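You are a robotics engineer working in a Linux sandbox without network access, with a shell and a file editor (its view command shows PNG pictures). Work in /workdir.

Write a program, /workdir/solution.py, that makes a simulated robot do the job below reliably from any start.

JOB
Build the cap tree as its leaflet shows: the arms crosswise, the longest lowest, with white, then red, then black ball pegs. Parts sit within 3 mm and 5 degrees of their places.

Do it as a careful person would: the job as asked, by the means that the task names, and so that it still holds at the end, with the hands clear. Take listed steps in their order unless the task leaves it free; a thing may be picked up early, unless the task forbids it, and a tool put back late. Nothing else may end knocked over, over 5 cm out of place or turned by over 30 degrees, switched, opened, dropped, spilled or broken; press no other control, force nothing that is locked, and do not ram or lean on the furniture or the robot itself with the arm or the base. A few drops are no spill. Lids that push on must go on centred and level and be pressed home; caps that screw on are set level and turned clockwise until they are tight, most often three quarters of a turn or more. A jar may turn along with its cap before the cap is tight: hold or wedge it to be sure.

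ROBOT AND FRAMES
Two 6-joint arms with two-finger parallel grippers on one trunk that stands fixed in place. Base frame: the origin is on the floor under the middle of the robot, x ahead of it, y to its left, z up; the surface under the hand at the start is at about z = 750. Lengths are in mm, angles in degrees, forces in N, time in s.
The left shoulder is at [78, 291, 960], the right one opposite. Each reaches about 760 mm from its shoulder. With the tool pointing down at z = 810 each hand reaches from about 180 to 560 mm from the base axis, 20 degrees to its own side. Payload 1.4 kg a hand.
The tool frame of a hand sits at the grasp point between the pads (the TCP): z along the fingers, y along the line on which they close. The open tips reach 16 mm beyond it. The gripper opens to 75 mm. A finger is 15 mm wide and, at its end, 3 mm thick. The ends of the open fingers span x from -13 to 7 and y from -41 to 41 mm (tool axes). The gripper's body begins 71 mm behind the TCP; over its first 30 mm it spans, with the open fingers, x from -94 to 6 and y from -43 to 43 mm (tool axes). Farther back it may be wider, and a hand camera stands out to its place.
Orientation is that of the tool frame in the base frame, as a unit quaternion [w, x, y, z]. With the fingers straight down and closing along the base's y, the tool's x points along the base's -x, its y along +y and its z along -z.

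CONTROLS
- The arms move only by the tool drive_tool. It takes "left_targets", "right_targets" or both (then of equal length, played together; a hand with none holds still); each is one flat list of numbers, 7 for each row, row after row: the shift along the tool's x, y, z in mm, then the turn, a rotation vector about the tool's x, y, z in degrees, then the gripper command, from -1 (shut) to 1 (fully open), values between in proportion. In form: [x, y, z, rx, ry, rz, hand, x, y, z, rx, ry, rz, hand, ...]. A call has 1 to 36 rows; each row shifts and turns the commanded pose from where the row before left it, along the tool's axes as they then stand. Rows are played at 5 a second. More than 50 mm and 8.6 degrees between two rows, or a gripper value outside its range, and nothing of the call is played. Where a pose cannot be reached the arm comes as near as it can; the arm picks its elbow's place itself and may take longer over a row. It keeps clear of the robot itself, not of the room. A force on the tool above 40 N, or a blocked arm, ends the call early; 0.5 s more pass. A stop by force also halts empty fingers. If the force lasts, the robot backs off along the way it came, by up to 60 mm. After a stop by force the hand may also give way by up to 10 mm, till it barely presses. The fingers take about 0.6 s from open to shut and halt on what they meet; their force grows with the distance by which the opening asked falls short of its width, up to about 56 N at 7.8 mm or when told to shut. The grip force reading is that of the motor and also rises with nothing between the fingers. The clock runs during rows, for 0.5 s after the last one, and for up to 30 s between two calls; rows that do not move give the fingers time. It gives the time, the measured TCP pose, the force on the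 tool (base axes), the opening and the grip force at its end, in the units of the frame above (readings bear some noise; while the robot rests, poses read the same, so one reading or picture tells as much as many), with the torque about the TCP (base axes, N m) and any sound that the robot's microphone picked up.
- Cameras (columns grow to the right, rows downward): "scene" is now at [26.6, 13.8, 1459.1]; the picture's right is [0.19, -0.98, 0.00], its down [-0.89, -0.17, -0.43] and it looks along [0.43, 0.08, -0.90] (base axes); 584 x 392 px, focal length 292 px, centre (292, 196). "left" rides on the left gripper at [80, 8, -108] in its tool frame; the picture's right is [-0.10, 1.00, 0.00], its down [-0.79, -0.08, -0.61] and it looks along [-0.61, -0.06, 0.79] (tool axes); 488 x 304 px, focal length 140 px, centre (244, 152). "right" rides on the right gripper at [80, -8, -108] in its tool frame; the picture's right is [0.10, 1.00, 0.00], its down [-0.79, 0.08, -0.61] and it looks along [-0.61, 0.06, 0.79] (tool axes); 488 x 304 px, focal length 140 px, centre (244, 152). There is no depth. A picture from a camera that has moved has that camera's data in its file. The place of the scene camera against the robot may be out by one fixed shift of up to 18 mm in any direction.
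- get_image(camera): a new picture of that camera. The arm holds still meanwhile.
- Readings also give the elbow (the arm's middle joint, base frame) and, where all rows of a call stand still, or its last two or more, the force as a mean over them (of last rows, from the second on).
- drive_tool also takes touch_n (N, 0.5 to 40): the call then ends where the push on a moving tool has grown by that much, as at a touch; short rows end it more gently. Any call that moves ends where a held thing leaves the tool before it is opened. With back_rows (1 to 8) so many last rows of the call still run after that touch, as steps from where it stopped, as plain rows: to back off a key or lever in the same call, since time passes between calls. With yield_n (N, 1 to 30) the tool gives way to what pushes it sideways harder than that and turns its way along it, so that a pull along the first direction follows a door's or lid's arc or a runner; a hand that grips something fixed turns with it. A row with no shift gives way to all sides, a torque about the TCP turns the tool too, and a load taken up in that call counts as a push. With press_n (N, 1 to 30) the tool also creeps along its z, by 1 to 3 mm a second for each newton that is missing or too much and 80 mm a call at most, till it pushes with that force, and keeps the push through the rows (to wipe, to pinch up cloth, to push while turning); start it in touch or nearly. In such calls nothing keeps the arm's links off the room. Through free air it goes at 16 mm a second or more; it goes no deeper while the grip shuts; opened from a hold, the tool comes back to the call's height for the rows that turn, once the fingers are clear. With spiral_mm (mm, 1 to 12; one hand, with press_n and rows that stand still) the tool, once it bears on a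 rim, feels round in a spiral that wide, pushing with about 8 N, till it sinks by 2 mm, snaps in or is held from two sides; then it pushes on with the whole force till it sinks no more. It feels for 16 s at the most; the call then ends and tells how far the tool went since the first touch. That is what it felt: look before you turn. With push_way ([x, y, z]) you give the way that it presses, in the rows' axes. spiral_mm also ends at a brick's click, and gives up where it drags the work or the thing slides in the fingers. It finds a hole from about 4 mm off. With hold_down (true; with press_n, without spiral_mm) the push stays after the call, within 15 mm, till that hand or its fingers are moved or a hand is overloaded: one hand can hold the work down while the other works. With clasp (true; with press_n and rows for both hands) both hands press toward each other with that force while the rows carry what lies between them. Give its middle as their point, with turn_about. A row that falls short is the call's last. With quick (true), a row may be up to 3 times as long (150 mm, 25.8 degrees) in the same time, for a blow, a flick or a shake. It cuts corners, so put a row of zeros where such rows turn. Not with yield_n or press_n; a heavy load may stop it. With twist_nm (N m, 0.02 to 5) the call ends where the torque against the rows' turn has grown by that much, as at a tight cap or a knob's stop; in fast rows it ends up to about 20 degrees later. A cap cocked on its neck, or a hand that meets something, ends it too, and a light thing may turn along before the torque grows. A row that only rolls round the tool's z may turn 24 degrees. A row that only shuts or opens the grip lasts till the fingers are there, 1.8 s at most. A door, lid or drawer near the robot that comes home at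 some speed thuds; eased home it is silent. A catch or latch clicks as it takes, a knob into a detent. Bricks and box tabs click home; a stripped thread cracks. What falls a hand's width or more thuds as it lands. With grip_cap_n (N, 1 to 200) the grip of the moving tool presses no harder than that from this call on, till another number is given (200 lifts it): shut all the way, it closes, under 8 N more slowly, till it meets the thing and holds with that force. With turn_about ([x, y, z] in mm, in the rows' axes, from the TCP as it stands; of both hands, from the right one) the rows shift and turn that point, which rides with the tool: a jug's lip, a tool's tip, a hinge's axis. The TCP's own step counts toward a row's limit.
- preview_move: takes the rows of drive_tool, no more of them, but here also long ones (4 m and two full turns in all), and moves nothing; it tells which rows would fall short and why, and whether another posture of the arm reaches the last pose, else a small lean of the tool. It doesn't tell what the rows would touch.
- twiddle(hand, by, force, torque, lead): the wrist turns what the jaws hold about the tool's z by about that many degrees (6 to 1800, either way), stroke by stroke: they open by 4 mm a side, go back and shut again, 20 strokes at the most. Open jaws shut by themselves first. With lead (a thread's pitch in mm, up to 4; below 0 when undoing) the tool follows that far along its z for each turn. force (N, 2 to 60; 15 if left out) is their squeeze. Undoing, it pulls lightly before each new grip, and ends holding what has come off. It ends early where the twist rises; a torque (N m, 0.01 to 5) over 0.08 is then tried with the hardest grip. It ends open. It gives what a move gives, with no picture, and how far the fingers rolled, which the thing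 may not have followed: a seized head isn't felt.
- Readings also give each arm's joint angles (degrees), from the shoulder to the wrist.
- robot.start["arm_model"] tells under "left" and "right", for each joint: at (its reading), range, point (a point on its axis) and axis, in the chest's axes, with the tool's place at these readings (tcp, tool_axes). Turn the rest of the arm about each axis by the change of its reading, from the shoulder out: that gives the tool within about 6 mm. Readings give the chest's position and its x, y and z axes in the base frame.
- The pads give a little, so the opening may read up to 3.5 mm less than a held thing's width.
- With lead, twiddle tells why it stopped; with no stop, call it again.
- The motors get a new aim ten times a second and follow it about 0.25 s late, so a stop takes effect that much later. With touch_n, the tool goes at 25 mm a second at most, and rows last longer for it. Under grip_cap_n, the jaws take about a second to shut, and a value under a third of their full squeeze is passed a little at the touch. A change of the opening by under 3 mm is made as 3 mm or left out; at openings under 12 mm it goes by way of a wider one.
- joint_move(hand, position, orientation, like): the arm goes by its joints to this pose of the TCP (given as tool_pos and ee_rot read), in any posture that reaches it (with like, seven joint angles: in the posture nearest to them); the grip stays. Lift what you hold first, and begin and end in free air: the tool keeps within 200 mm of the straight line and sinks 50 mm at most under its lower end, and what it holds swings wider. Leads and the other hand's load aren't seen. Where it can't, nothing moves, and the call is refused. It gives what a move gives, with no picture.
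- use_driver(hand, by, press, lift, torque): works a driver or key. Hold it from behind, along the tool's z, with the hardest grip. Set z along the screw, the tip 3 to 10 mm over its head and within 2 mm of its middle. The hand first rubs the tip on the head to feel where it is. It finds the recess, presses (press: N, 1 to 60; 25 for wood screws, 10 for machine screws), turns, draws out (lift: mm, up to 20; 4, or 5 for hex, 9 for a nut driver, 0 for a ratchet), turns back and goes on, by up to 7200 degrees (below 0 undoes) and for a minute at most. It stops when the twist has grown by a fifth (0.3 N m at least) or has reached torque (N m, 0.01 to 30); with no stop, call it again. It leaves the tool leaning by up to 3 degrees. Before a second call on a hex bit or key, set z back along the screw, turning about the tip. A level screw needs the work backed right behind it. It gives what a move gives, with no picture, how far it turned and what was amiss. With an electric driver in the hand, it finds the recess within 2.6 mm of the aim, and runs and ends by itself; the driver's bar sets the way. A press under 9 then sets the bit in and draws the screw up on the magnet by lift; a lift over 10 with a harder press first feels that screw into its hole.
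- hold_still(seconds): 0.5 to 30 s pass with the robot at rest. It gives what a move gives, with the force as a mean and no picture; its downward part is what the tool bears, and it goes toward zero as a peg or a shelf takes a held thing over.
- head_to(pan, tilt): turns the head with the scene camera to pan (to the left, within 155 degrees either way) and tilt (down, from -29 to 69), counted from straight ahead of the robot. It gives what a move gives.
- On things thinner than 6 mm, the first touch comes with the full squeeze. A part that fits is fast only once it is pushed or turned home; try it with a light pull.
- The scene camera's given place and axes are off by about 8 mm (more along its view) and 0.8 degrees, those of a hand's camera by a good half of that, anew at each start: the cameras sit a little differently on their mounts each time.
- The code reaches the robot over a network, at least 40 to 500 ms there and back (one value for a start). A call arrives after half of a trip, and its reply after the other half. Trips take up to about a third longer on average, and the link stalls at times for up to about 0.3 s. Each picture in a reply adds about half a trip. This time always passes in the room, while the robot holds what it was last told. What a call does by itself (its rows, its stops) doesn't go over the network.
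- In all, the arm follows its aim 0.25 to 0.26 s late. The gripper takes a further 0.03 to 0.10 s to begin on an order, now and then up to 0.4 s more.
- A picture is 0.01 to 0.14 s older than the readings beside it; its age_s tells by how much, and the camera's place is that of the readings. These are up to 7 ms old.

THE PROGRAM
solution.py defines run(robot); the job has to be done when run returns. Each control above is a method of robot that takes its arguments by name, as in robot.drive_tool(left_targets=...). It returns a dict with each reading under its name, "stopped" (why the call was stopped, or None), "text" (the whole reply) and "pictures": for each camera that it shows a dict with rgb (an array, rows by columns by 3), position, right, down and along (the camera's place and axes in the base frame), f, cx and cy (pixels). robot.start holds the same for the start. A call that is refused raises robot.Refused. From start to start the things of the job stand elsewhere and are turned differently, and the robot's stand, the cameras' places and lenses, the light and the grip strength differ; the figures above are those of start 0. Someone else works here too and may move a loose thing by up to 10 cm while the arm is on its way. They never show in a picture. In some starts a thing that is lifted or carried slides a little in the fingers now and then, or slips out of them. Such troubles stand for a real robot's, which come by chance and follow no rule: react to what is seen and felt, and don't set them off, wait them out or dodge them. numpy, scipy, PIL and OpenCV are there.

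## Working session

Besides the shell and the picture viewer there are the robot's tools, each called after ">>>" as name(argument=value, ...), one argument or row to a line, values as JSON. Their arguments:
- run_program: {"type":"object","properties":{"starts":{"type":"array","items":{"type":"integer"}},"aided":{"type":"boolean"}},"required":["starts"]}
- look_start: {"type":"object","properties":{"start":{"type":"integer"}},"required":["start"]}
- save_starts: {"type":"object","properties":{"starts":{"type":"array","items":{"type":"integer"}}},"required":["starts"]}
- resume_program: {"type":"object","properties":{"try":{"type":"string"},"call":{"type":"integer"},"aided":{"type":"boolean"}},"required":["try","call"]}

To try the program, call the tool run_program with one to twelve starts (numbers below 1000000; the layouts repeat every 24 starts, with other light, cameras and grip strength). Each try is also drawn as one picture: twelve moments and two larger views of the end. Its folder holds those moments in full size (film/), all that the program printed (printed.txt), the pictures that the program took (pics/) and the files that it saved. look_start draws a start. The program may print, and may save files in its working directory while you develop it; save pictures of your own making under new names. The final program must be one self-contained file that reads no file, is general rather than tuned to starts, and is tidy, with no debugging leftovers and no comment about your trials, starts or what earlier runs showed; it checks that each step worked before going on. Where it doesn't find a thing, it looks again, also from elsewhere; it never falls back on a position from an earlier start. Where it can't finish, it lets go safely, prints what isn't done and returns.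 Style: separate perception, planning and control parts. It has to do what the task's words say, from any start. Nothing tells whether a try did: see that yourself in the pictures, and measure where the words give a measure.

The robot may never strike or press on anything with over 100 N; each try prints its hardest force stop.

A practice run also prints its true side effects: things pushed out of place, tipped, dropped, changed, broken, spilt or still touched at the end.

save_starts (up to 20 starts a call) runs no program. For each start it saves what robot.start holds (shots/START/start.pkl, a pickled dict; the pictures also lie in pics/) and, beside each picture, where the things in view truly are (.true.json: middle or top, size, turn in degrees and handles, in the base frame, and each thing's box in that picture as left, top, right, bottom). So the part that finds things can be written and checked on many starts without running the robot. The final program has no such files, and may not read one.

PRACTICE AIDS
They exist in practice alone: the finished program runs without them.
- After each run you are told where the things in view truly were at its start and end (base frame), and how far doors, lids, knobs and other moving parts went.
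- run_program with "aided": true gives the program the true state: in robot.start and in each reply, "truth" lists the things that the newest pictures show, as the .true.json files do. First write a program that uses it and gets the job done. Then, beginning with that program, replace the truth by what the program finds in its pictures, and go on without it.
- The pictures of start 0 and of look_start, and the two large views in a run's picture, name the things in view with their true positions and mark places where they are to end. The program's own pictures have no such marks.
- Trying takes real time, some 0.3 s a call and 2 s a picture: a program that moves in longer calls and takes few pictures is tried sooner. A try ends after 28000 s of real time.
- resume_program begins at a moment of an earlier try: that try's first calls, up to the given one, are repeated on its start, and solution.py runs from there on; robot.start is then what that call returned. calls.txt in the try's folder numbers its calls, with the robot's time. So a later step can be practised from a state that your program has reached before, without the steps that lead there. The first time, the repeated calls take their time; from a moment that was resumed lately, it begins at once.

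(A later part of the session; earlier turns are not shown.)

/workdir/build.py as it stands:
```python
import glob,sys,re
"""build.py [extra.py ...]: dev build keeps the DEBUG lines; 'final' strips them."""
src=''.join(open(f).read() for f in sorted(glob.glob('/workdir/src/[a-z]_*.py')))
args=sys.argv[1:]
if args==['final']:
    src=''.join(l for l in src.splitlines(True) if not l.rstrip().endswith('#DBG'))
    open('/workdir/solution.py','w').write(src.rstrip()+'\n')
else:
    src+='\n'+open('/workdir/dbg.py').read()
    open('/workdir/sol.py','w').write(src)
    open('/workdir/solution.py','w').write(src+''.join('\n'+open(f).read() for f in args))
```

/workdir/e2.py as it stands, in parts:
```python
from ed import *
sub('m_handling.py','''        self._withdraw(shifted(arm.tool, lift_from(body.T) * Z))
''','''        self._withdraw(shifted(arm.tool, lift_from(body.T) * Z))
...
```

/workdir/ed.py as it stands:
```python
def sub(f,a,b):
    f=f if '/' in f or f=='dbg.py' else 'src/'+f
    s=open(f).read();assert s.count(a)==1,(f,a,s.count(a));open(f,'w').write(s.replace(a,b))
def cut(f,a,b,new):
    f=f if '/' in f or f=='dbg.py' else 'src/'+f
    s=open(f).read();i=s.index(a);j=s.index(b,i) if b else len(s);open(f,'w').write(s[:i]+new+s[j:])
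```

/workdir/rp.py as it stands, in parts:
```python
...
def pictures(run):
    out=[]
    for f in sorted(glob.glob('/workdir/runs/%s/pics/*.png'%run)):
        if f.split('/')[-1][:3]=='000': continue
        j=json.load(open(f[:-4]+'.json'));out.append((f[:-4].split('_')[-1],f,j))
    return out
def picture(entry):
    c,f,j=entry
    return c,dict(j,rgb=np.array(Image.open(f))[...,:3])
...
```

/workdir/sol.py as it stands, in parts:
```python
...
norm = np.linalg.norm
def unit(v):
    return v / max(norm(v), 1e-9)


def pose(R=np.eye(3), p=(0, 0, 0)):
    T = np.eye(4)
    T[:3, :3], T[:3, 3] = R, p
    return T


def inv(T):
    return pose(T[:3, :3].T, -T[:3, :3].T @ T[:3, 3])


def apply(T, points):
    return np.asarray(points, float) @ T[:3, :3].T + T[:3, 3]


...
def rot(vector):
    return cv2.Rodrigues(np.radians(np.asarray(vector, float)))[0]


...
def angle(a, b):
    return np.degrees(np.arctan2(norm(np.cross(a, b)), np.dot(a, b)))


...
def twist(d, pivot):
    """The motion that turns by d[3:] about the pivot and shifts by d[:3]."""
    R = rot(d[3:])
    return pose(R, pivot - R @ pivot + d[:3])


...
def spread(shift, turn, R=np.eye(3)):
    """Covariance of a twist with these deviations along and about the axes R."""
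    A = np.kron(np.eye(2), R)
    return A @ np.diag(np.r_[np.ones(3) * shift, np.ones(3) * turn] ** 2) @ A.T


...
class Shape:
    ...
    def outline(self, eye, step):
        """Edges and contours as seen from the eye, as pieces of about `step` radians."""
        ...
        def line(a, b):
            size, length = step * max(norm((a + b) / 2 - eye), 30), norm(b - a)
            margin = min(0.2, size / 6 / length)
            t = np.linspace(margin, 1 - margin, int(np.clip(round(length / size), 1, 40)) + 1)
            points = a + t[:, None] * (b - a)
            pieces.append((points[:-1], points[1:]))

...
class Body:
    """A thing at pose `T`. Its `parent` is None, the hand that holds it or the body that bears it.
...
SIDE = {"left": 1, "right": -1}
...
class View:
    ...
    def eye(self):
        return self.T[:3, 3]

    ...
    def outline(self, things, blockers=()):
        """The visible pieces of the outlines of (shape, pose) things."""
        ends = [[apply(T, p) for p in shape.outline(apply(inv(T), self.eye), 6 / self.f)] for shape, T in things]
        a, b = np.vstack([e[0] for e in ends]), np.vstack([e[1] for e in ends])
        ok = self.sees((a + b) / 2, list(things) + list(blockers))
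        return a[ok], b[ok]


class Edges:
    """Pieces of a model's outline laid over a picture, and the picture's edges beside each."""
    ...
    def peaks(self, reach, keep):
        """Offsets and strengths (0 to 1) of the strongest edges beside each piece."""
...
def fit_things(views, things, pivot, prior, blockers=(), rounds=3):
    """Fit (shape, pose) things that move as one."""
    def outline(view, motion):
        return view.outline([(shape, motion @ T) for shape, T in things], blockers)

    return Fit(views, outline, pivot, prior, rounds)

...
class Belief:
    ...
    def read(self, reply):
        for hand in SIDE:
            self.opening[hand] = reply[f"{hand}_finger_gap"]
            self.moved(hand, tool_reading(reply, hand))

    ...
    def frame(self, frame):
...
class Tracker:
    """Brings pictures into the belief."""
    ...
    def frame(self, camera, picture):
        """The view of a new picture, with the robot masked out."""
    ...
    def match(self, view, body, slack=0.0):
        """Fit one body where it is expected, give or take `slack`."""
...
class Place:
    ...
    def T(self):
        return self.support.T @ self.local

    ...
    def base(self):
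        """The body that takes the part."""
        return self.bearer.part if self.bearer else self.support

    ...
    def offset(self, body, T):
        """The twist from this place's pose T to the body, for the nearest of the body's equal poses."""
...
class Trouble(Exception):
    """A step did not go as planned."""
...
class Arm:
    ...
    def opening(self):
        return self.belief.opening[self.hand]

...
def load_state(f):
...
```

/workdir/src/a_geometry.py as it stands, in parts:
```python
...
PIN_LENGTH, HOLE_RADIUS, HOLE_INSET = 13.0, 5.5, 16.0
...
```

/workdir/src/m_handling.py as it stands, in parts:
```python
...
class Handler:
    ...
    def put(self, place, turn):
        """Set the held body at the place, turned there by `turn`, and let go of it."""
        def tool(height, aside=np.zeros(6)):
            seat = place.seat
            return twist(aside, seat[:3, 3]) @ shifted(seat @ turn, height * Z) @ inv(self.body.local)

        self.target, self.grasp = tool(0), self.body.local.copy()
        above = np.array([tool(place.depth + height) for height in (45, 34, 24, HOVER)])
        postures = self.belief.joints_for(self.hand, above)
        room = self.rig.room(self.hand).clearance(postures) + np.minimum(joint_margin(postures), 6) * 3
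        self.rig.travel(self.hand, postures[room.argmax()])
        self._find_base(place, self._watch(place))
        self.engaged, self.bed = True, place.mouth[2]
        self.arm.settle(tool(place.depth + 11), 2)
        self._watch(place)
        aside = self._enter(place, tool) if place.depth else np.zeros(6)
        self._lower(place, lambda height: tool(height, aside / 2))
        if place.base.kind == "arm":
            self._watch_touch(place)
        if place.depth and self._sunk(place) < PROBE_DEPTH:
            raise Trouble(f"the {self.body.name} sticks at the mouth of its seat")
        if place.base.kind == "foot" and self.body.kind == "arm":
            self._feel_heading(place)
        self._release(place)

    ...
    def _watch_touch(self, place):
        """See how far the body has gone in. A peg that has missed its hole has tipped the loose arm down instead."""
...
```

View /workdir/m1.png

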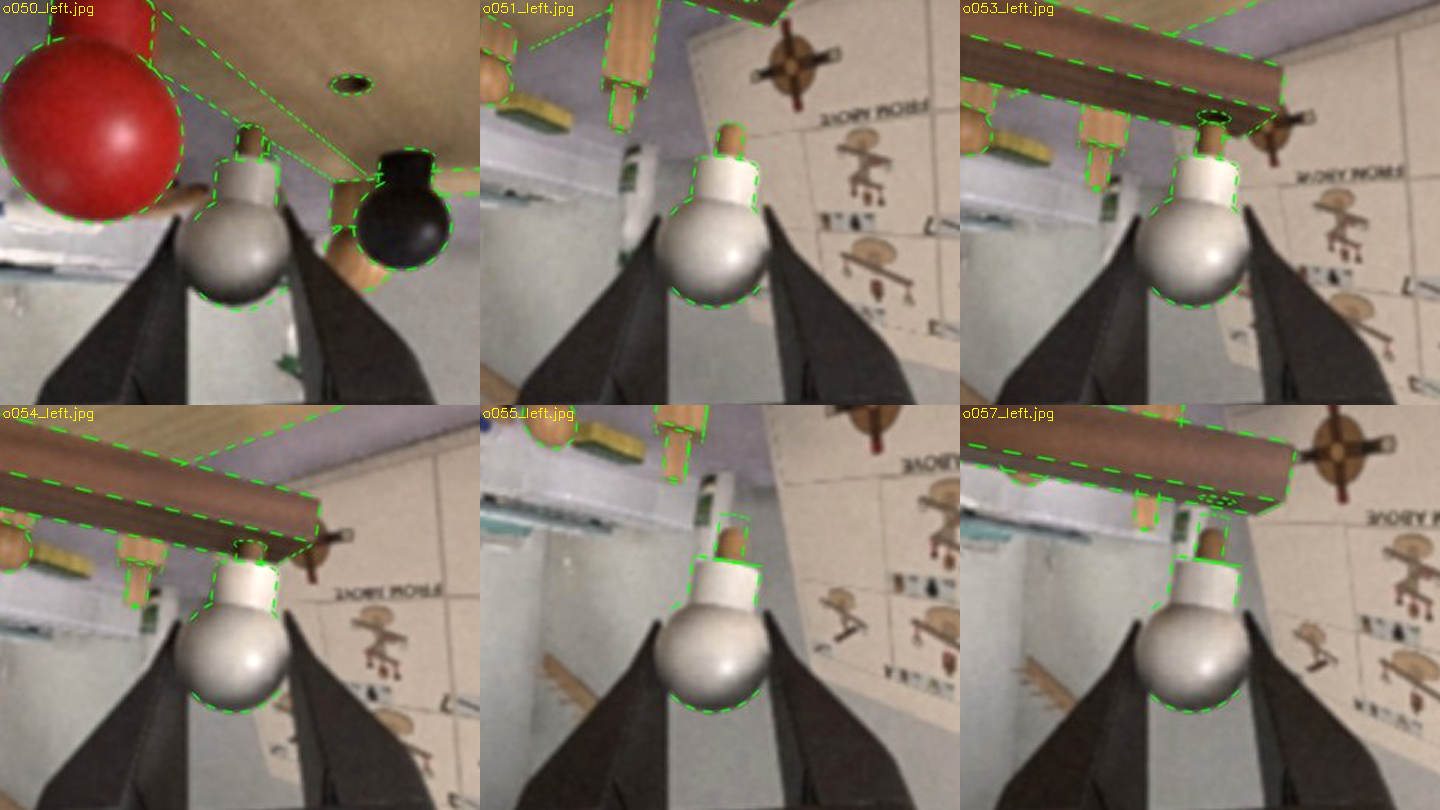

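```bash
cd /workdir && sed -n 193,252p src/a_geometry.py; sed -n '/^class Fit/,$p' src/c_vision.py; ls runs/032_start103/*.pkl; cat rp.py | head -40
```

```text
    def outline(self, eye, step):
        """Edges and contours as seen from the eye, as pieces of about `step` radians."""
        pieces = []

        def line(a, b):
            size, length = step * max(norm((a + b) / 2 - eye), 30), norm(b - a)
            margin = min(0.2, size / 6 / length)
            t = np.linspace(margin, 1 - margin, int(np.clip(round(length / size), 1, 40)) + 1)
            points = a + t[:, None] * (b - a)
            pieces.append((points[:-1], points[1:]))

        def circle(c, u, v, r):
            n = int(np.clip(round(2 * np.pi * r / (step * norm(c - eye))), 10, 60))
            t = np.arange(n)[:, None] * 2 * np.pi / n
            middle, half = c + r * (np.cos(t) * u + np.sin(t) * v), (np.cos(t) * v - np.sin(t) * u) * r * np.pi / n
            pieces.append((middle - half, middle + half))

        for kind, c, h in self.solids + self.rims:
            sight = eye - c
            if kind == "box":
                for k in np.flatnonzero(h):
                    u, v, w = np.roll(np.eye(3), -k, 0)
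                    for a, b in product({-h @ v, h @ v}, {-h @ w, h @ w}):
                        line(c + a * v + b * w - h[k] * u, c + a * v + b * w + h[k] * u)
            elif kind == "cylinder":
                for z in {-h[2], h[2]}:
                    circle(c + z * Z, X, Y, h[0])
                if h[2] > 0 and norm(sight[:2]) > h[0]:
                    for side in (1, -1):
                        t = np.arctan2(sight[1], sight[0]) + side * np.arccos(h[0] / norm(sight[:2]))
                        middle = c + h[0] * (np.cos(t) * X + np.sin(t) * Y)
                        line(middle - h[2] * Z, middle + h[2] * Z)
            else:
                w, sine = unit(sight), min(h[0] / norm(sight), 0.99)
                u = unit(np.cross(w, np.eye(3)[np.argmin(np.abs(w))]))
                circle(c + w * h[0] * sine, u, np.cross(w, u), h[0] * np.sqrt(1 - sine ** 2))
        return np.vstack([p[0] for p in pieces]), np.vstack([p[1] for p in pieces])

    def _skin(self, step):
        """Points spread over the surface, with their normals."""
        points, normals = [], []
        for kind, c, h in self.solids:
            cells = [int(max(2, round(2 * x / step))) for x in h]
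            for k, side in product(range(3), (1, -1)):
                axes = [[side] if i == k else (np.arange(n) + 0.5) * 2 / n - 1 for i, n in enumerate(cells)]
                p = np.array(list(product(*axes)), float)
                n = np.tile(side * np.eye(3)[k], (len(p), 1))
                if kind == "ball":
                    p = n = p / norm(p, axis=1)[:, None]
                elif kind == "cylinder":
                    p[:, :2] *= (np.abs(p[:, :2]).max(1) / np.maximum(norm(p[:, :2], axis=1), 1e-9))[:, None]
                    n = n if k == 2 else p * [1, 1, 0]
                points.append(c + p * h)
                normals.append(n)
        points, normals = np.vstack(points), np.vstack(normals)
        normals /= norm(normals, axis=1)[:, None]
        outside = self.distance(points + 0.5 * normals) > 0.2
        return points[outside], normals[outside]


class Fit:
    """The motion that lays an outline onto the edges in some views, within a prior covariance.

    `outline(view, motion)` gives the visible pieces after that motion. The result is `motion` and
    its `twist` about the pivot, the views' `information` on it, and `quality`, the matched share.
    """

    def __init__(self, views, outline, pivot, prior, rounds=3):
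        L, z = np.linalg.cholesky(prior + 1e-6 * np.eye(6)), np.zeros(6)
        self.quality = self.size = self.score = 0.0
        self.twist, self.motion = np.zeros(6), np.eye(4)
        self.information, self.pull = np.zeros((6, 6)), np.zeros(6)
        for turn in range(rounds):
            edges = [Edges(view, *outline(view, twist(L @ z, pivot))) for view in views]
            weight = np.concatenate([e.weight for e in edges])
            if weight.sum() < 3:
                return
            J = np.vstack([e.jacobian(pivot + (L @ z)[:3]) for e in edges]) @ L
            z, curvature, match = self._solve(edges, weight, J, z, wide=turn == 0)
        back = np.linalg.inv(L)
        self.twist, self.motion = L @ z, twist(L @ z, pivot)
        self.information, self.pull = back.T @ curvature @ back, back.T @ (curvature @ z + z)
        self.size = weight.sum()
        self.quality = match @ weight / self.size
        self.score = np.log((CLUTTER + match) / (CLUTTER + 0.3)) @ weight - z @ z / 2

    def misfit(self, covariance):
        """How many deviations the fitted twist is from none at all, if this covariance is allowed for."""
        weighted = np.linalg.solve(np.eye(6) + self.information @ covariance, self.information @ self.twist)
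        return np.sqrt(max(self.twist @ weighted, 0))

    @staticmethod
    def _solve(edges, w, J, z, wide):
        scatter = np.percentile(norm(J, axis=1), 70) if wide else 0
        peaks = [e.peaks(np.ceil(np.clip(3 * scatter, 4, 45)), 8 if scatter > 2 else 3) for e in edges]
        place, strength = (np.vstack(part) for part in zip(*peaks))
        place = place + (J @ z)[:, None]

        def likeness(guesses, blur):
            return strength * np.exp(-0.5 * (((guesses @ J.T)[..., None] - place) / blur) ** 2)

        def merit(guesses, blur):
            return np.log(CLUTTER + likeness(guesses, blur).max(2)) @ w - 0.5 * (guesses ** 2).sum(1)

        guesses, blurs = z[None], [1.1, 0.9, 0.7, 0.6, 0.5, 0.5]
        if scatter > 0.8:
            blur = np.clip(scatter / 3, 1, 3)
            guesses = np.random.default_rng(0).normal(size=(int(np.clip(40 * scatter ** 2, 60, 1500)), 6))
            guesses[0] = z
            merits = np.concatenate([merit(part, blur) for part in np.array_split(guesses, 10)])
            guesses, blurs = guesses[np.argsort(-merits)[:20]], np.geomspace(blur, 0.6, 8)
        for blur in blurs:
            share = likeness(guesses, blur)
            share *= (w / blur ** 2)[:, None] / (CLUTTER + share.sum(2, keepdims=True))
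            curvature = (J.T * share.sum(2)[:, None]) @ J
            guesses = np.linalg.solve(curvature + np.eye(6), ((share * place).sum(2) @ J)[..., None])[..., 0]
        k = np.argmax(merit(guesses, 0.7))
        return guesses[k], curvature[k], likeness(guesses[k:k + 1], 0.7)[0].max(1)


def fit_things(views, things, pivot, prior, blockers=(), rounds=3):
    """Fit (shape, pose) things that move as one."""
    def outline(view, motion):
        return view.outline([(shape, motion @ T) for shape, T in things], blockers)

    return Fit(views, outline, pivot, prior, rounds)

runs/032_start103/states1.pkl
runs/032_start103/statet22.pkl
runs/032_start103/statet24.pkl
runs/032_start103/statet31.pkl
runs/032_start103/statet64.pkl
"""replay helpers: pictures of a run with the belief of a saved state"""
from sol import *
import json,glob,pickle
from PIL import Image
def pictures(run):
    out=[]
    for f in sorted(glob.glob('/workdir/runs/%s/pics/*.png'%run)):
        if f.split('/')[-1][:3]=='000': continue
        j=json.load(open(f[:-4]+'.json'));out.append((f[:-4].split('_')[-1],f,j))
    return out
def picture(entry):
    c,f,j=entry
    return c,dict(j,rgb=np.array(Image.open(f))[...,:3])
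def replay(run,state,numbers,keep=lambda b:True):
    B,C,S,places=load_state('/workdir/runs/%s/state%s.pkl'%(run,state));tr=Tracker(B);tr.finger_fits=dict.fromkeys(SIDE,9);P=pictures(run);views=[]
    for b in B.bodies[::-1]:
        if not keep(b): B.forget(b)
    for n in numbers:
        c,p=picture(P[n])
        for h in SIDE:
            B.opening[h]=75
            if h!=c: B.moved(h,forward(h,PARKED[h])[0])
        views.append(tr.absorb(tr.frame(c,p)))
    return B,tr,tr.renew(views)
COL={'board':(120,200,230),'table':(200,150,170),'timber':(0,140,255),'walnut':(30,50,110),'white':(255,255,255),'red':(0,0,255),'black':(0,0,0)}
def classes(v): return np.uint8(sum(v.shares[k][...,None]*np.array(c) for k,c in COL.items())+(1-sum(v.shares.values()))[...,None]*np.array([0,160,0]))
```

```bash
cd /workdir && export OMP_NUM_THREADS=1 && python3 build.py && cat > t50.py <<'EOF'
from rp import *
run='032_start103'
P=pictures(run)
B,C,S,places=load_state('runs/%s/statet64.pkl'%run)
tr=Tracker(B);tr.finger_fits=dict.fromkeys(SIDE,9)
ims=[]
for n in (51,53,54,55):
    c,p=picture(P[n-1]);B.opening['left']=36.3
    v=tr.frame(c,p);T=B.frame('left')
    shape=Body('white peg',np.eye(4)).shape
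    res=[]
    for tilt in (0,15):
        sight=unit((T[:3,3]-v.eye)*[1,1,0])
        R=rot(tilt*np.cross(Z,sight))
        cen=T[:3,3]-tilt/15*5*sight
        T0=pose(R,cen-42*R[:,2])
        best=None
        for k in range(12):
            d=np.random.default_rng(k).normal(size=6)*[2,2,2,1,1,0]
            M=twist(d,cen)@T0
            f=fit_things([v],[(shape,M)],cen,spread(2,2))
            if best is None or f.score>best[0].score: best=(f,f.motion@M)
        f,M=best
        a,b=v.outline([(shape,M)]);e=Edges(v,a,b);pl,st=e.peaks(4,3);m=(st*np.exp(-.5*(pl/.7)**2)).max(1)
        print(n,tilt,'score %.1f q %.2f size %.1f'%(f.score,f.quality,f.size),'tilt %.1f'%angle(M[:3,2],Z),apply(inv(T),apply(M,[0,0,42])),'eye in peg',apply(inv(M),v.eye))
        s=7;x0,y0=205,85
        im=cv2.resize(p['rgb'][y0:y0+85,x0:x0+55,::-1],None,fx=s,fy=s,interpolation=cv2.INTER_CUBIC);im=np.uint8(np.clip(im*1.4,0,255))
        for uv,al,mm in zip(e.uv,e.along,m):
            q=[tuple((((uv+k*al*.4-[x0,y0]+.5)*s-.5)*16).astype(int)) for k in(-1,1)]
            cv2.line(im,q[0],q[1],(0,int(255*mm),int(255*(1-mm))),1,cv2.LINE_AA,4)
        ims.append(im)
cv2.imwrite('m1.png',np.vstack([np.hstack(ims[0::2]),np.hstack(ims[1::2])]))
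EOF
python3 t50.py
```

```text
51 0 score 13.8 q 0.78 size 22.3 tilt 2.8 [ 0.2  0.8 -0.3] eye in peg [-115.8   78.6   49.7]
51 15 score 13.7 q 0.74 size 26.3 tilt 15.4 [ 3.3  0.6 -3.3] eye in peg [-110.7   73.4   13.5]
53 0 score 11.7 q 0.72 size 21.2 tilt 1.1 [ 0.6  0.5 -0.8] eye in peg [-102.6   94.3   49.3]
53 15 score 16.8 q 0.77 size 26.9 tilt 14.8 [ 3.3  0.6 -3.4] eye in peg [-97.8  89.7  12.7]
54 0 score 11.7 q 0.72 size 21.0 tilt 1.4 [ 0.6  0.1 -0.9] eye in peg [-102.5   94.5   48.3]
54 15 score 18.0 q 0.80 size 26.9 tilt 14.5 [ 3.4  0.7 -3.5] eye in peg [-98.2  89.1  13.4]
55 0 score 8.6 q 0.66 size 21.1 tilt 0.9 [ 0.8  0.2 -1. ] eye in peg [-102.4   94.2   48. ]
55 15 score 17.3 q 0.77 size 27.0 tilt 15.0 [ 4.2  0.6 -4.2] eye in peg [-97.5  88.5  13.8]
```

View /workdir/m1.png

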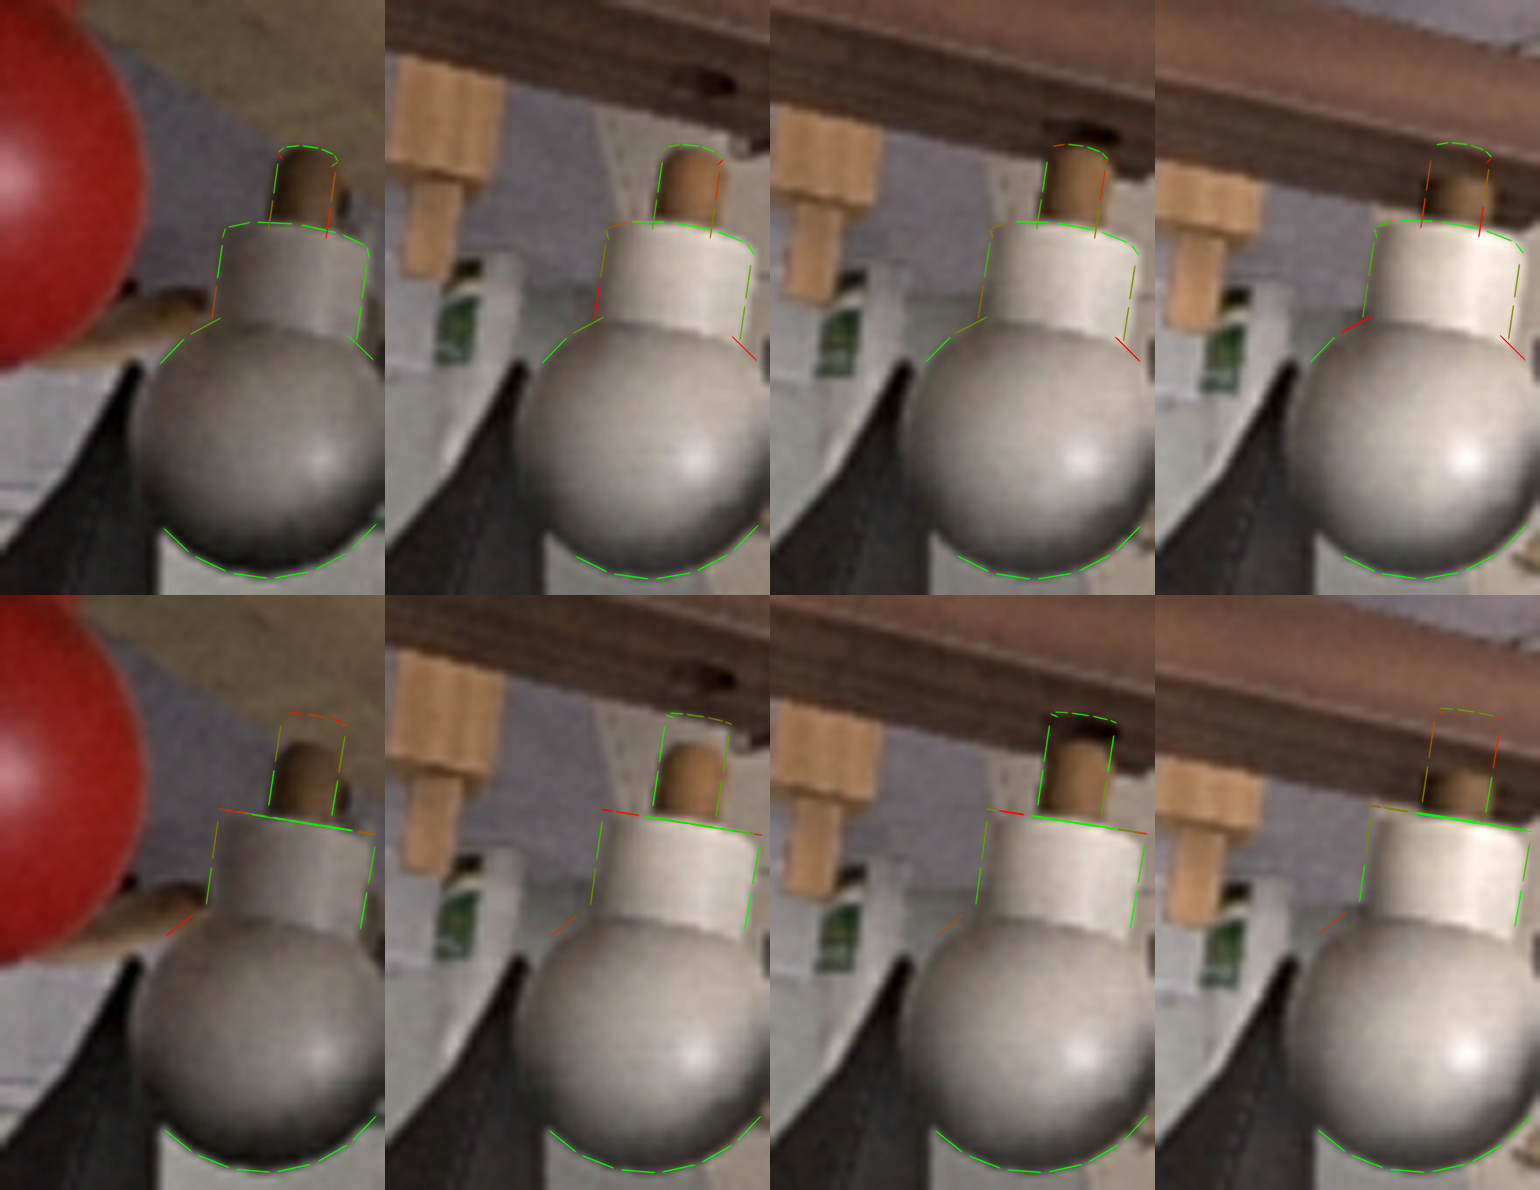

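```bash
cd /workdir && sed -n 497,535p runs/032_start103/log.txt | cut -c1-175 | grep -v -E "lengthwise|in hand|recapture white"; echo; grep -h -E "recapture (white|red|black) peg.*True" runs/02[0-9]_start*/log.txt | cut -c1-120 | head -40
```

```text
   probe white peg off [-0.5  1.3  6.9  0.3  0.1 -0. ] bt 0.4 true 2 relerr [ -7.5  10.7  -1.6   2.  -12.1]
look 61 left t576 reg 0.59 bb:79/61 la:75/95 ff:76/99 bb:84/99 bb:83/95 rp:88/86
   watch white peg off [-0.2  0.6 11.5  1.3 -1.4  0. ] bt 2.1 true 2 relerr [ -7.5   9.9  -1.1   2.3 -13.9]
   prefer 44.6 0.76 / 43.6 0.76 [ 0.   0.   0.2 -0.1  0.  -0. ]
   touch white peg off [-0.2  0.6 11.5  1.3 -1.4  0. ] bt 2.1 true 2 relerr [ -7.5   9.9  -1.1   2.3 -13.9]
play left 10 {} lag [-0.6 -0.   0.3 -0.3 -0.  -0.1] F [ 2.8 -0.2  0.4] gap 36.30 False
   wiggle
play left 1 {} lag [-0.2 -0.2  0.3 -0.3  0.3 -0. ] F [ 1.4 -0.5 -0.8] gap 36.30 False
play left 1 {} lag [ 0.2 -0.4  0.2 -0.3  0.5  0.1] F [ 1.9 -0.7  0.8] gap 36.30 False
play left 1 {} lag [ 0.  -0.8 -0.7 -0.1  0.2 -0.1] F [-1.5  0.  -0.8] gap 36.30 False
   probe white peg off [-0.7  1.4 11.8  0.9 -0.9 -0. ] bt 2.1 true 0 relerr [ -9.1  14.1  -2.7   3.3 -16.2]
look 62 left t596 reg 0.62 bb:74/57 la:71/97 ff:81/99 bb:85/99 bb:84/95 tt:68/89 rp:83/86
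   watch white peg off [ 0.2 -1.9  7.9  0.2  0.7 -0. ] bt 0.8 true 0 relerr [ -7.8  10.9  -2.7   2.8 -14.8]
   prefer 36.3 0.72 / 33.8 0.72 [ 0.2  0.5  0.1 -0.1 -0.  -0. ]
   touch white peg off [ 0.2 -1.9  7.9  0.2  0.7 -0. ] bt 0.8 true 0 relerr [ -7.8  10.9  -2.7   2.8 -14.8]
play left 3 {} lag [ 0.6  0.8 -0.3 -0.  -0.   0. ] F [-4.4 -0.7  0.9] gap 36.30 False
   lower 0.94 0.18
play left 1 {} lag [ 2.   1.2 -1.   0.1 -0.3  0.2] F [-2.  -0.4  0. ] gap 36.30 False
   lower -0.50 0.31
play left 1 {} lag [ 1.9  1.2 -1.1  0.1 -0.3  0.2] F [-1.2 -1.1  0.2] gap 36.30 False
look 63 left t607 reg 0.70 bb:79/56 la:83/96 ff:76/99 bb:81/99 bb:87/95 tt:72/86 rp:79/88
   watch white peg off [ 2.5 -6.8 -0.1 -0.4  0.6 -0. ] bt 0.7 true 0 relerr [ -6.2   7.3  -2.9   1.5 -14.6]
   prefer 60.1 0.83 / -23.3 0.28 [ 0.7 -0.3  0.5 -1.9  6.3 -2.4]
   touch white peg off [ 2.5 -6.8 -0.1 -0.4  0.6 -0. ] bt 0.7 true 0 relerr [ -6.2   7.3  -2.9   1.5 -14.6]
   down white peg off [ 2.5 -6.8 -0.1 -0.4  0.6 -0. ] bt 0.7 true 0 relerr [ -6.2   7.3  -2.9   1.5 -14.6]
play left 3 {} lag [ 1.9  0.8  0.3  0.2 -0.1 -0.1] F [-0.7  0.  -0.3] gap 55.00 False
play left 6 {} lag [ 0.6  0.4  2.7  0.1 -0.1 -0.1] F [-0.2  0.1  0. ] gap 55.00 False
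look 64 left t615 reg 0.68 bb:67/42 la:79/96 ff:82/99 bb:91/98 bb:72/92 tt:77/82 wp:38/74? rp:85/78
   after white peg off [ 9.5 -5.6  1.   7.8  7.1 -0.1] bt 0.3 true 0 relerr None
TROUBLE the white peg does not sit right
play left 18 {} lag [-0.7  1.7 -0.3  0.3 -0.1  0.1] F [ 0.1  0.2 -0.6] gap 55.00 False
look 65 scene t620 reg 0.73 bb:83/97 la:67/92 ff:71/94 ma:85/88 sa:79/88 bb:78/93 bb:82/86 tt:74/86 wp:26/63? wp:66/89 rp:68/86 rp:75/80 bp:80/63 bp:67/58

   recapture white peg here 1.3 0.45 best 6.0 0.59 c0.81 [-3.2  2.6  2.3 -2.5  0.1 -2.3] True
   recapture black peg here 7.2 0.60 best 12.6 0.73 c0.80 [ 0.  -0.5  0.7 -8.   9.8 -8.4] True
   recapture black peg here -10.3 0.21 best 0.3 0.53 c0.57 [-5.5  4.9 -0.6 25.9  1.7 -8.6] True
   recapture black peg here 7.1 0.67 best 12.2 0.83 c0.74 [-0.8 -1.6 -4.2 18.3  1.6  3.4] True
   recapture black peg here -1.2 0.47 best 7.8 0.69 c0.70 [  1.7  -4.3   0.2  16.2   7.2 -16.1] True
   recapture black peg here -7.7 0.33 best 6.7 0.68 c0.67 [ -1.7   8.8  -3.2  53.1 -29.3   9.4] True
   recapture black peg here 6.9 0.62 best 14.1 0.82 c0.63 [ -0.5  -2.2   0.8 -16.4  -4.4 -17.5] True
   recapture red peg here 9.6 0.69 best 16.5 0.77 c0.54 [ 1.5 -2.5 -0.7 -5.3 -1.7 -5.2] True
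   recapture black peg here 6.9 0.62 best 12.5 0.77 c0.74 [-0.2  0.1 -0.3  0.7 -0.4 -6. ] True
   recapture black peg here 6.0 0.71 best 12.6 0.83 c0.60 [-0.5 -0.2  1.2 -4.8 -0.9  2.6] True
   recapture red peg here 3.9 0.56 best 8.5 0.72 c0.63 [  0.9   2.7  -1.1 -14.5   7.1  15.3] True
```

```bash
cd /workdir && cat > t51.py <<'EOF'
import glob,re,numpy as np
D={}
for f in sorted(glob.glob('runs/0[23][0-9]_start*/log.txt')):
    L=open(f).read().splitlines()
    for i,l in enumerate(L):
        m=re.match(r'\s+down (.*) off \[(.*?)\]',l)
        if m:
            o=np.array(m[2].split(),float);k=m[1].split()[-1]
            mv=[x for x in L[:i] if x.startswith('MOVE')][-1]
            if 'direct' in mv or k=='peg': D.setdefault(k,[]).append((np.hypot(*o[:2]),o[2],np.linalg.norm(o[3:5]),f[5:-8],i,'direct' in mv))
        if re.search(r'recapture \w+ peg.*True',l):
            pre=[x for x in L[max(0,i-14):i] if ('relerr' in x or 'held' in x or 'confirm' in x) and 'peg' in x][-1:];post=[x for x in L[i:i+6] if ('relerr' in x or 'held' in x or 'confirm' in x)][:1]
            print(f[5:-8],i,l.strip()[10:100]);print('     ',*[x.strip().split()[0]+' '+x[x.rindex('err'):] for x in pre+post])
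for k,v in D.items():
    v=[x for x in v if x[-1]]
    a=np.array([x[:3] for x in v]);print(k,len(a),'lat',np.percentile(a[:,0],[50,95,99]).round(1),'z',np.percentile(a[:,1],[0,1,50,99,100]).round(1),[(round(x[0],1),)+x[3:5] for x in sorted(v)[-5:]])
EOF
python3 t51.py
```

```text
021_start29 304 white peg here 1.3 0.45 best 6.0 0.59 c0.81 [-3.2  2.6  2.3 -2.5  0.1 -2.3] True
      probe err [-0.5  1.9  1.4 -0.1  1. ] watch err [-3.3  3.9  4.9 -0.5  0.5]
022_start52 1083 black peg here 7.2 0.60 best 12.6 0.73 c0.80 [ 0.  -0.5  0.7 -8.   9.8 -8.4] True
      confirm err [  5.3   0.4  -1.4   0.  -10.9] confirm err [ 2.7 -1.6  0.2  0.  -4.5]
022_start57 108 black peg here -10.3 0.21 best 0.3 0.53 c0.57 [-5.5  4.9 -0.6 25.9  1.7 -8.6] True
      watch err None watch err None
022_start57 850 black peg here 7.1 0.67 best 12.2 0.83 c0.74 [-0.8 -1.6 -4.2 18.3  1.6  3.4] True
      confirm err [ 0.4  2.3 -1.1 -0.  -0.4] held err [ 0.5  1.6 -2.8  0.   4.4]
024_start60 1077 black peg here -1.2 0.47 best 7.8 0.69 c0.70 [  1.7  -4.3   0.2  16.2   7.2 -16.1] True
      probe err [ -4.  -14.2  -7.6   0.2 -74.9] watch err [ -1.5 -15.1  -6.6   0.3 -57.4]
024_start60 1085 black peg here -7.7 0.33 best 6.7 0.68 c0.67 [ -1.7   8.8  -3.2  53.1 -29.3   9.4] True
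      watch err [ -1.5 -15.1  -6.6   0.3 -57.4] watch err [-0.3  3.4  0.3  0.6  0.6]
026_start52 1365 black peg here 6.9 0.62 best 14.1 0.82 c0.63 [ -0.5  -2.2   0.8 -16.4  -4.4 -17.5] True
      probe err [ -0.7   7.7  -2.9   0.  -16.5] watch err [-1.9  2.2 -1.   0.  -0. ]
027_start48 681 red peg here 9.6 0.69 best 16.5 0.77 c0.54 [ 1.5 -2.5 -0.7 -5.3 -1.7 -5.2] True
      confirm err [ 1.2 -0.2  0.3  0.   1. ] held err [ 2.1 -3.  -0.3  0.   6.5]
027_start52 1031 black peg here 6.9 0.62 best 12.5 0.77 c0.74 [-0.2  0.1 -0.3  0.7 -0.4 -6. ] True
      after err [ 1.6  0.2  0.2 -0.6  0.7] confirm err [ 4.2 -2.6 -0.7 -0.   2. ]
028_start79 999 black peg here 6.0 0.71 best 12.6 0.83 c0.60 [-0.5 -0.2  1.2 -4.8 -0.9  2.6] True
      probe err [ 2.8  0.5  1.1  1.6 -1.4] watch err [-2.1 -1.7  1.2 -0.   1.5]
029_start84 191 red peg here 3.9 0.56 best 8.5 0.72 c0.63 [  0.9   2.7  -1.1 -14.5   7.1  15.3] True
      rim err [ -1.5   3.4  -1.3  -1.6 -15.6] watch err [-2.3  2.7 -2.5 -1.6  0.3]
032_start103 432 white peg here 6.3 0.65 best 15.8 0.79 c0.74 [ -4.8   3.2  -0.6   9.3  11.4 -14. ] True
      probe err [-0.3  0.9  0.4  0.1 -1.6] watch err [-7.2  6.2  0.7  0.6 12.7]
032_start103 530 white peg here -4.2 0.39 best 5.1 0.61 c0.84 [ 10.8  -3.5   0.1   7.2   7.3 -14. ] True
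      down err [ -6.2   7.3  -2.9   1.5 -14.6] after err None
arm 249 lat [0.8 3.2 4. ] z [-2.3 -2.   0.  19.1 24.9] [(np.float64(3.9), '031_start103', 147), (np.float64(4.0), '021_start2', 776), (np.float64(4.0), '026_start49', 412), (np.float64(4.2), '031_start103', 236), (np.float64(5.5), '024_start18', 293)]
block 165 lat [0.8 1.9 2.4] z [-0.9 -0.7  0.4  3.5  4.5] [(np.float64(2.1), '020_start21', 482), (np.float64(2.3), '023_start70', 267), (np.float64(2.4), '022_start57', 597), (np.float64(2.4), '029_start99', 544), (np.float64(3.1), '026_start18', 321)]
peg 524 lat [1.  2.1 3. ] z [-3.  -2.3  0.   2.8  5.2] [(np.float64(3.1), '022_start49', 524), (np.float64(3.2), '028_start79', 655), (np.float64(4.6), '024_start62', 783), (np.float64(5.5), '026_start62', 764), (np.float64(7.2), '032_start103', 526)]
top 80 lat [1.  1.9 2.4] z [-0.5 -0.3  0.8  2.6  3.9] [(np.float64(1.9), '022_start67', 868), (np.float64(2.0), '020_start22', 1230), (np.float64(2.3), '021_start23', 881), (np.float64(2.3), '026_start23', 892), (np.float64(2.4), '029_start101', 1109)]
```

```bash
cd /workdir && for x in "024_start62 783" "026_start62 764" "024_start18 293"; do set -- $x; sed -n "$(($2-22)),$(($2+10))p" runs/$1/log.txt | grep -v -E "lengthwise|in hand|recapture|^play|^look" | cut -c1-150; echo; done; grep -h -E "down (long|medium|short) arm off" runs/0[23][0-9]_start*/log.txt | awk -F'[][]' '{split($2,a," "); if (a[3]>4) print}' | cut -c1-130
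```

```text
   watch red peg off [-1.8 -1.6  9.7 -1.3 -0.8  0. ] bt 0.4 true 1 relerr [-1.  -2.1  0.6 -0.1  0.3]
   lower 2.66 6.26
   square yaw 2.23
   square red peg off [-2.  -1.3  6.2 -0.5 -0.1  0. ] bt 0.3 true 1 relerr [-1.  -1.4 -0.1  0.   0.4]
   square yaw 1.09
   square red peg off [-3.1 -2.3  9.  -0.1  0.3 -0. ] bt 0.2 true 1 relerr [-3.7 -2.3  1.  -0.7  0.1]
   square yaw -0.10
   square red peg off [-3.3 -2.4  9.   0.1  0.6 -0. ] bt 0.4 true 1 relerr [-3.5 -2.2  1.2 -0.4  0. ]
   down red peg off [-3.8 -2.6  5.2 -0.1  0.6 -0. ] bt 0.4 true 1 relerr [-3.1 -2.3  1.4 -0.4  0.2]
   after red peg off [-3.1 -1.2  1.3  0.1  0.6  0. ] bt 0.4 true 0 relerr [-2.1 -1.2  1.3 -0.1  0.6]
PLAN sa 2.8 tt 2.5 bp 0.7 bp 3.5
MOVE short arm [519.2 283.5 765. ] left cost 2.8 direct griptilt 50 op 51 z [ 77.   2. -64.] [ 70.  30. -65.]

   ready red peg off [ 0.2 -0.5 15.7  0.4  0.   0. ] bt 1.0 true 1 relerr [-2.1 -2.2  1.6 -0.1 -0.2]
   probe red peg off [-2.5 -1.3  4.2 -0.1  0.5 -0. ] bt 1.0 true 2 relerr [-2.6 -1.7  2.1 -0.1  0.7]
   watch red peg off [-3.  -2.   3.   0.2  1.4 -0. ] bt 1.8 true 2 relerr [-3.  -2.4  1.6 -0.3 -0.1]
   lower -0.50 1.00
   square yaw 1.53
   square red peg off [-2.7 -1.6  3.4 -1.2  0.7 -0. ] bt 2.0 true 0 relerr [-3.2 -1.6  1.7 -0.4 -2.4]
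   square yaw 0.27
   square red peg off [-4.1 -1.3  6.1 -0.3  1.  -0. ] bt 2.3 true 1 relerr [-3.6 -2.7  2.4 -0.1 -1.9]
   down red peg off [-4.9 -2.6  0.9 -0.7  1.2 -0. ] bt 2.3 true 1 relerr [-5.3 -2.9  2.2 -1.1 -1.9]
   after red peg off [-2.1 -1.   2.1  0.  -0.3 -0. ] bt 1.0 true 0 relerr [-3.8 -2.   1.9 -0.6  0.3]
PLAN sa 2.2 tt 5.1 bp 1.5 bp 5.8
MOVE short arm [461.4 211.4 765. ] left cost 2.2 direct griptilt 50 op 51 z [ 77.  -1. -64.] [ 76.   5. -64.]

   watch long arm off [-0.5 -3.1 35.8 -0.1  0.2 -0. ] bt 0.2 true 0 relerr [ 0.6 -4.  -0.2  3.   0. ]
   ready long arm off [-0.4 -4.1 35.2 -0.  -0.1 -0.1] bt 0.2 true 0 relerr [ 0.7 -5.   0.2  2.9  0.1]
   probe long arm off [ 1.  -4.4 28.7 -0.2 -0.3  0.1] bt 0.2 true 0 relerr [ 1.  -4.3 -0.3  3.1  0.3]
   watch long arm off [ 0.2 -3.8 28.3 -0.3 -0.2 -0.1] bt 0.2 true 0 relerr [ 0.2 -3.7 -0.7  2.9  0.3]
   wiggle
   probe long arm off [ 0.4 -4.1 26.6 -0.2  0.1  0.2] bt 0.2 true 0 relerr [ 0.5 -4.  -0.4  3.2  0.2]
   watch long arm off [ 0.4 -4.7 27.5  0.3 -0.2  0.1] bt 0.3 true 0 relerr [ 0.5 -4.7  0.5  3.1  0.2]
   lower 20.49 24.63
   down long arm off [ 0.4 -5.5 24.9 -0.8 -0.3  0.5] bt 0.3 true 0 relerr [ 0.5 -5.3  0.9  2.5 -0.2]
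   after long arm off [ 1.  -4.7  0.4  0.2  0.8  2.1] bt 0.2 true 0 relerr [ 1.2 -4.7  0.4  2.1  0.5]
TROUBLE the long arm does not sit right
PLAN la 0.5 bb 0.0 wp 0.2 wp 0.0 ma 0.3 bb 0.1 rp 1.4 rp 1.0 sa 5.8 tt 0.5 bp 1.4 bp 0.1
MOVE long arm [299.6  99.3 855.3] right cost 0.5 direct griptilt 20 op 51 z [ -6.  34. -94.] [ -3.  34. -94.]

   down short arm off [ 0.8  0.4 14.1  0.8 -0.3  0.3] bt 0.4 true 1 relerr [ 0.9  0.4 -5.9  0.3 -2.8]
   down long arm off [ 1.4 -0.2 14.3 -0.1 -0.2  0.4] bt 0.1 true 0 relerr [ 1.4 -0.2 -1.7  0.4 -2.8]
   down long arm off [-0.1 -0.2 19.5  0.   0.4  2. ] bt 0.3 true 0 relerr [ 0.1 -0.1  2.5  2.  -2.6]
   down medium arm off [-3.6 -1.7 18.6 -0.8  0.1 -0.2] bt 0.2 true 1 relerr [-3.7 -1.5 -2.4 -1.3 -2.6]
   down long arm off [ 0.4 -5.5 24.9 -0.8 -0.3  0.5] bt 0.3 true 0 relerr [ 0.5 -5.3  0.9  2.5 -0.2]
   down long arm off [-0.1 -1.  21.5 -0.4 -0.3  0.2] bt 0.3 true 0 relerr [-0.1 -1.2  0.5  1.2 -2.1]
   down short arm off [ 1.9 -2.9  5.9 -1.  -0.4 -0.1] bt 0.0 true None relerr None
   down long arm off [ 0.3 -2.6  4.1  0.1  0.4 -0.1] bt 0.2 true 0 relerr [ 0.4 -2.7 -0.9 -0.1 -0.6]
```

```bash
cd /workdir && export OMP_NUM_THREADS=1 && cat > e3.py <<'EOF'
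from ed import *
sub('a_geometry.py','''            pieces.append((middle - half, middle + half))
''','''            # Seen edge-on, the far half lies on the near one and would count twice.
            way = unit(eye - c)
            shown = ((middle - c) @ way > 0) | (np.hypot(way @ u, way @ v) < np.cos(np.radians(5)))
            pieces.append(((middle - half)[shown], (middle + half)[shown]))
''')
sub('m_handling.py','''        if place.base.kind == "arm":
            self._watch_touch(place)
        if place.depth and''','''        if place.base.kind == "arm":
            self._watch_touch(place)
            if norm(place.offset(self.body, place.seat)[:2]) > HOLE_RADIUS - 1:
                raise Trouble(f"the {self.body.name} has gone down beside its hole")
        if place.depth and''')
EOF
python3 e3.py && python3 build.py && python3 t50.py
```

```text
51 0 score 13.8 q 0.78 size 22.3 tilt 2.8 [ 0.2  0.8 -0.3] eye in peg [-115.8   78.6   49.7]
51 15 score 11.4 q 0.72 size 22.1 tilt 13.7 [ 2.5  0.8 -2.6] eye in peg [-112.1   74.4   16.7]
53 0 score 11.7 q 0.72 size 21.2 tilt 1.1 [ 0.6  0.5 -0.8] eye in peg [-102.6   94.3   49.3]
53 15 score 15.6 q 0.83 size 21.6 tilt 13.1 [ 3.   0.6 -3.2] eye in peg [-98.9  90.1  16.4]
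54 0 score 11.7 q 0.72 size 21.0 tilt 1.4 [ 0.6  0.1 -0.9] eye in peg [-102.5   94.5   48.3]
54 15 score 15.9 q 0.83 size 21.6 tilt 13.8 [ 3.2  0.8 -3.3] eye in peg [-98.7  89.5  14.9]
55 0 score 8.6 q 0.66 size 21.1 tilt 0.9 [ 0.8  0.2 -1. ] eye in peg [-102.4   94.2   48. ]
55 15 score 13.3 q 0.75 size 21.7 tilt 14.7 [ 4.   0.7 -4.1] eye in peg [-97.7  88.8  14.4]
```

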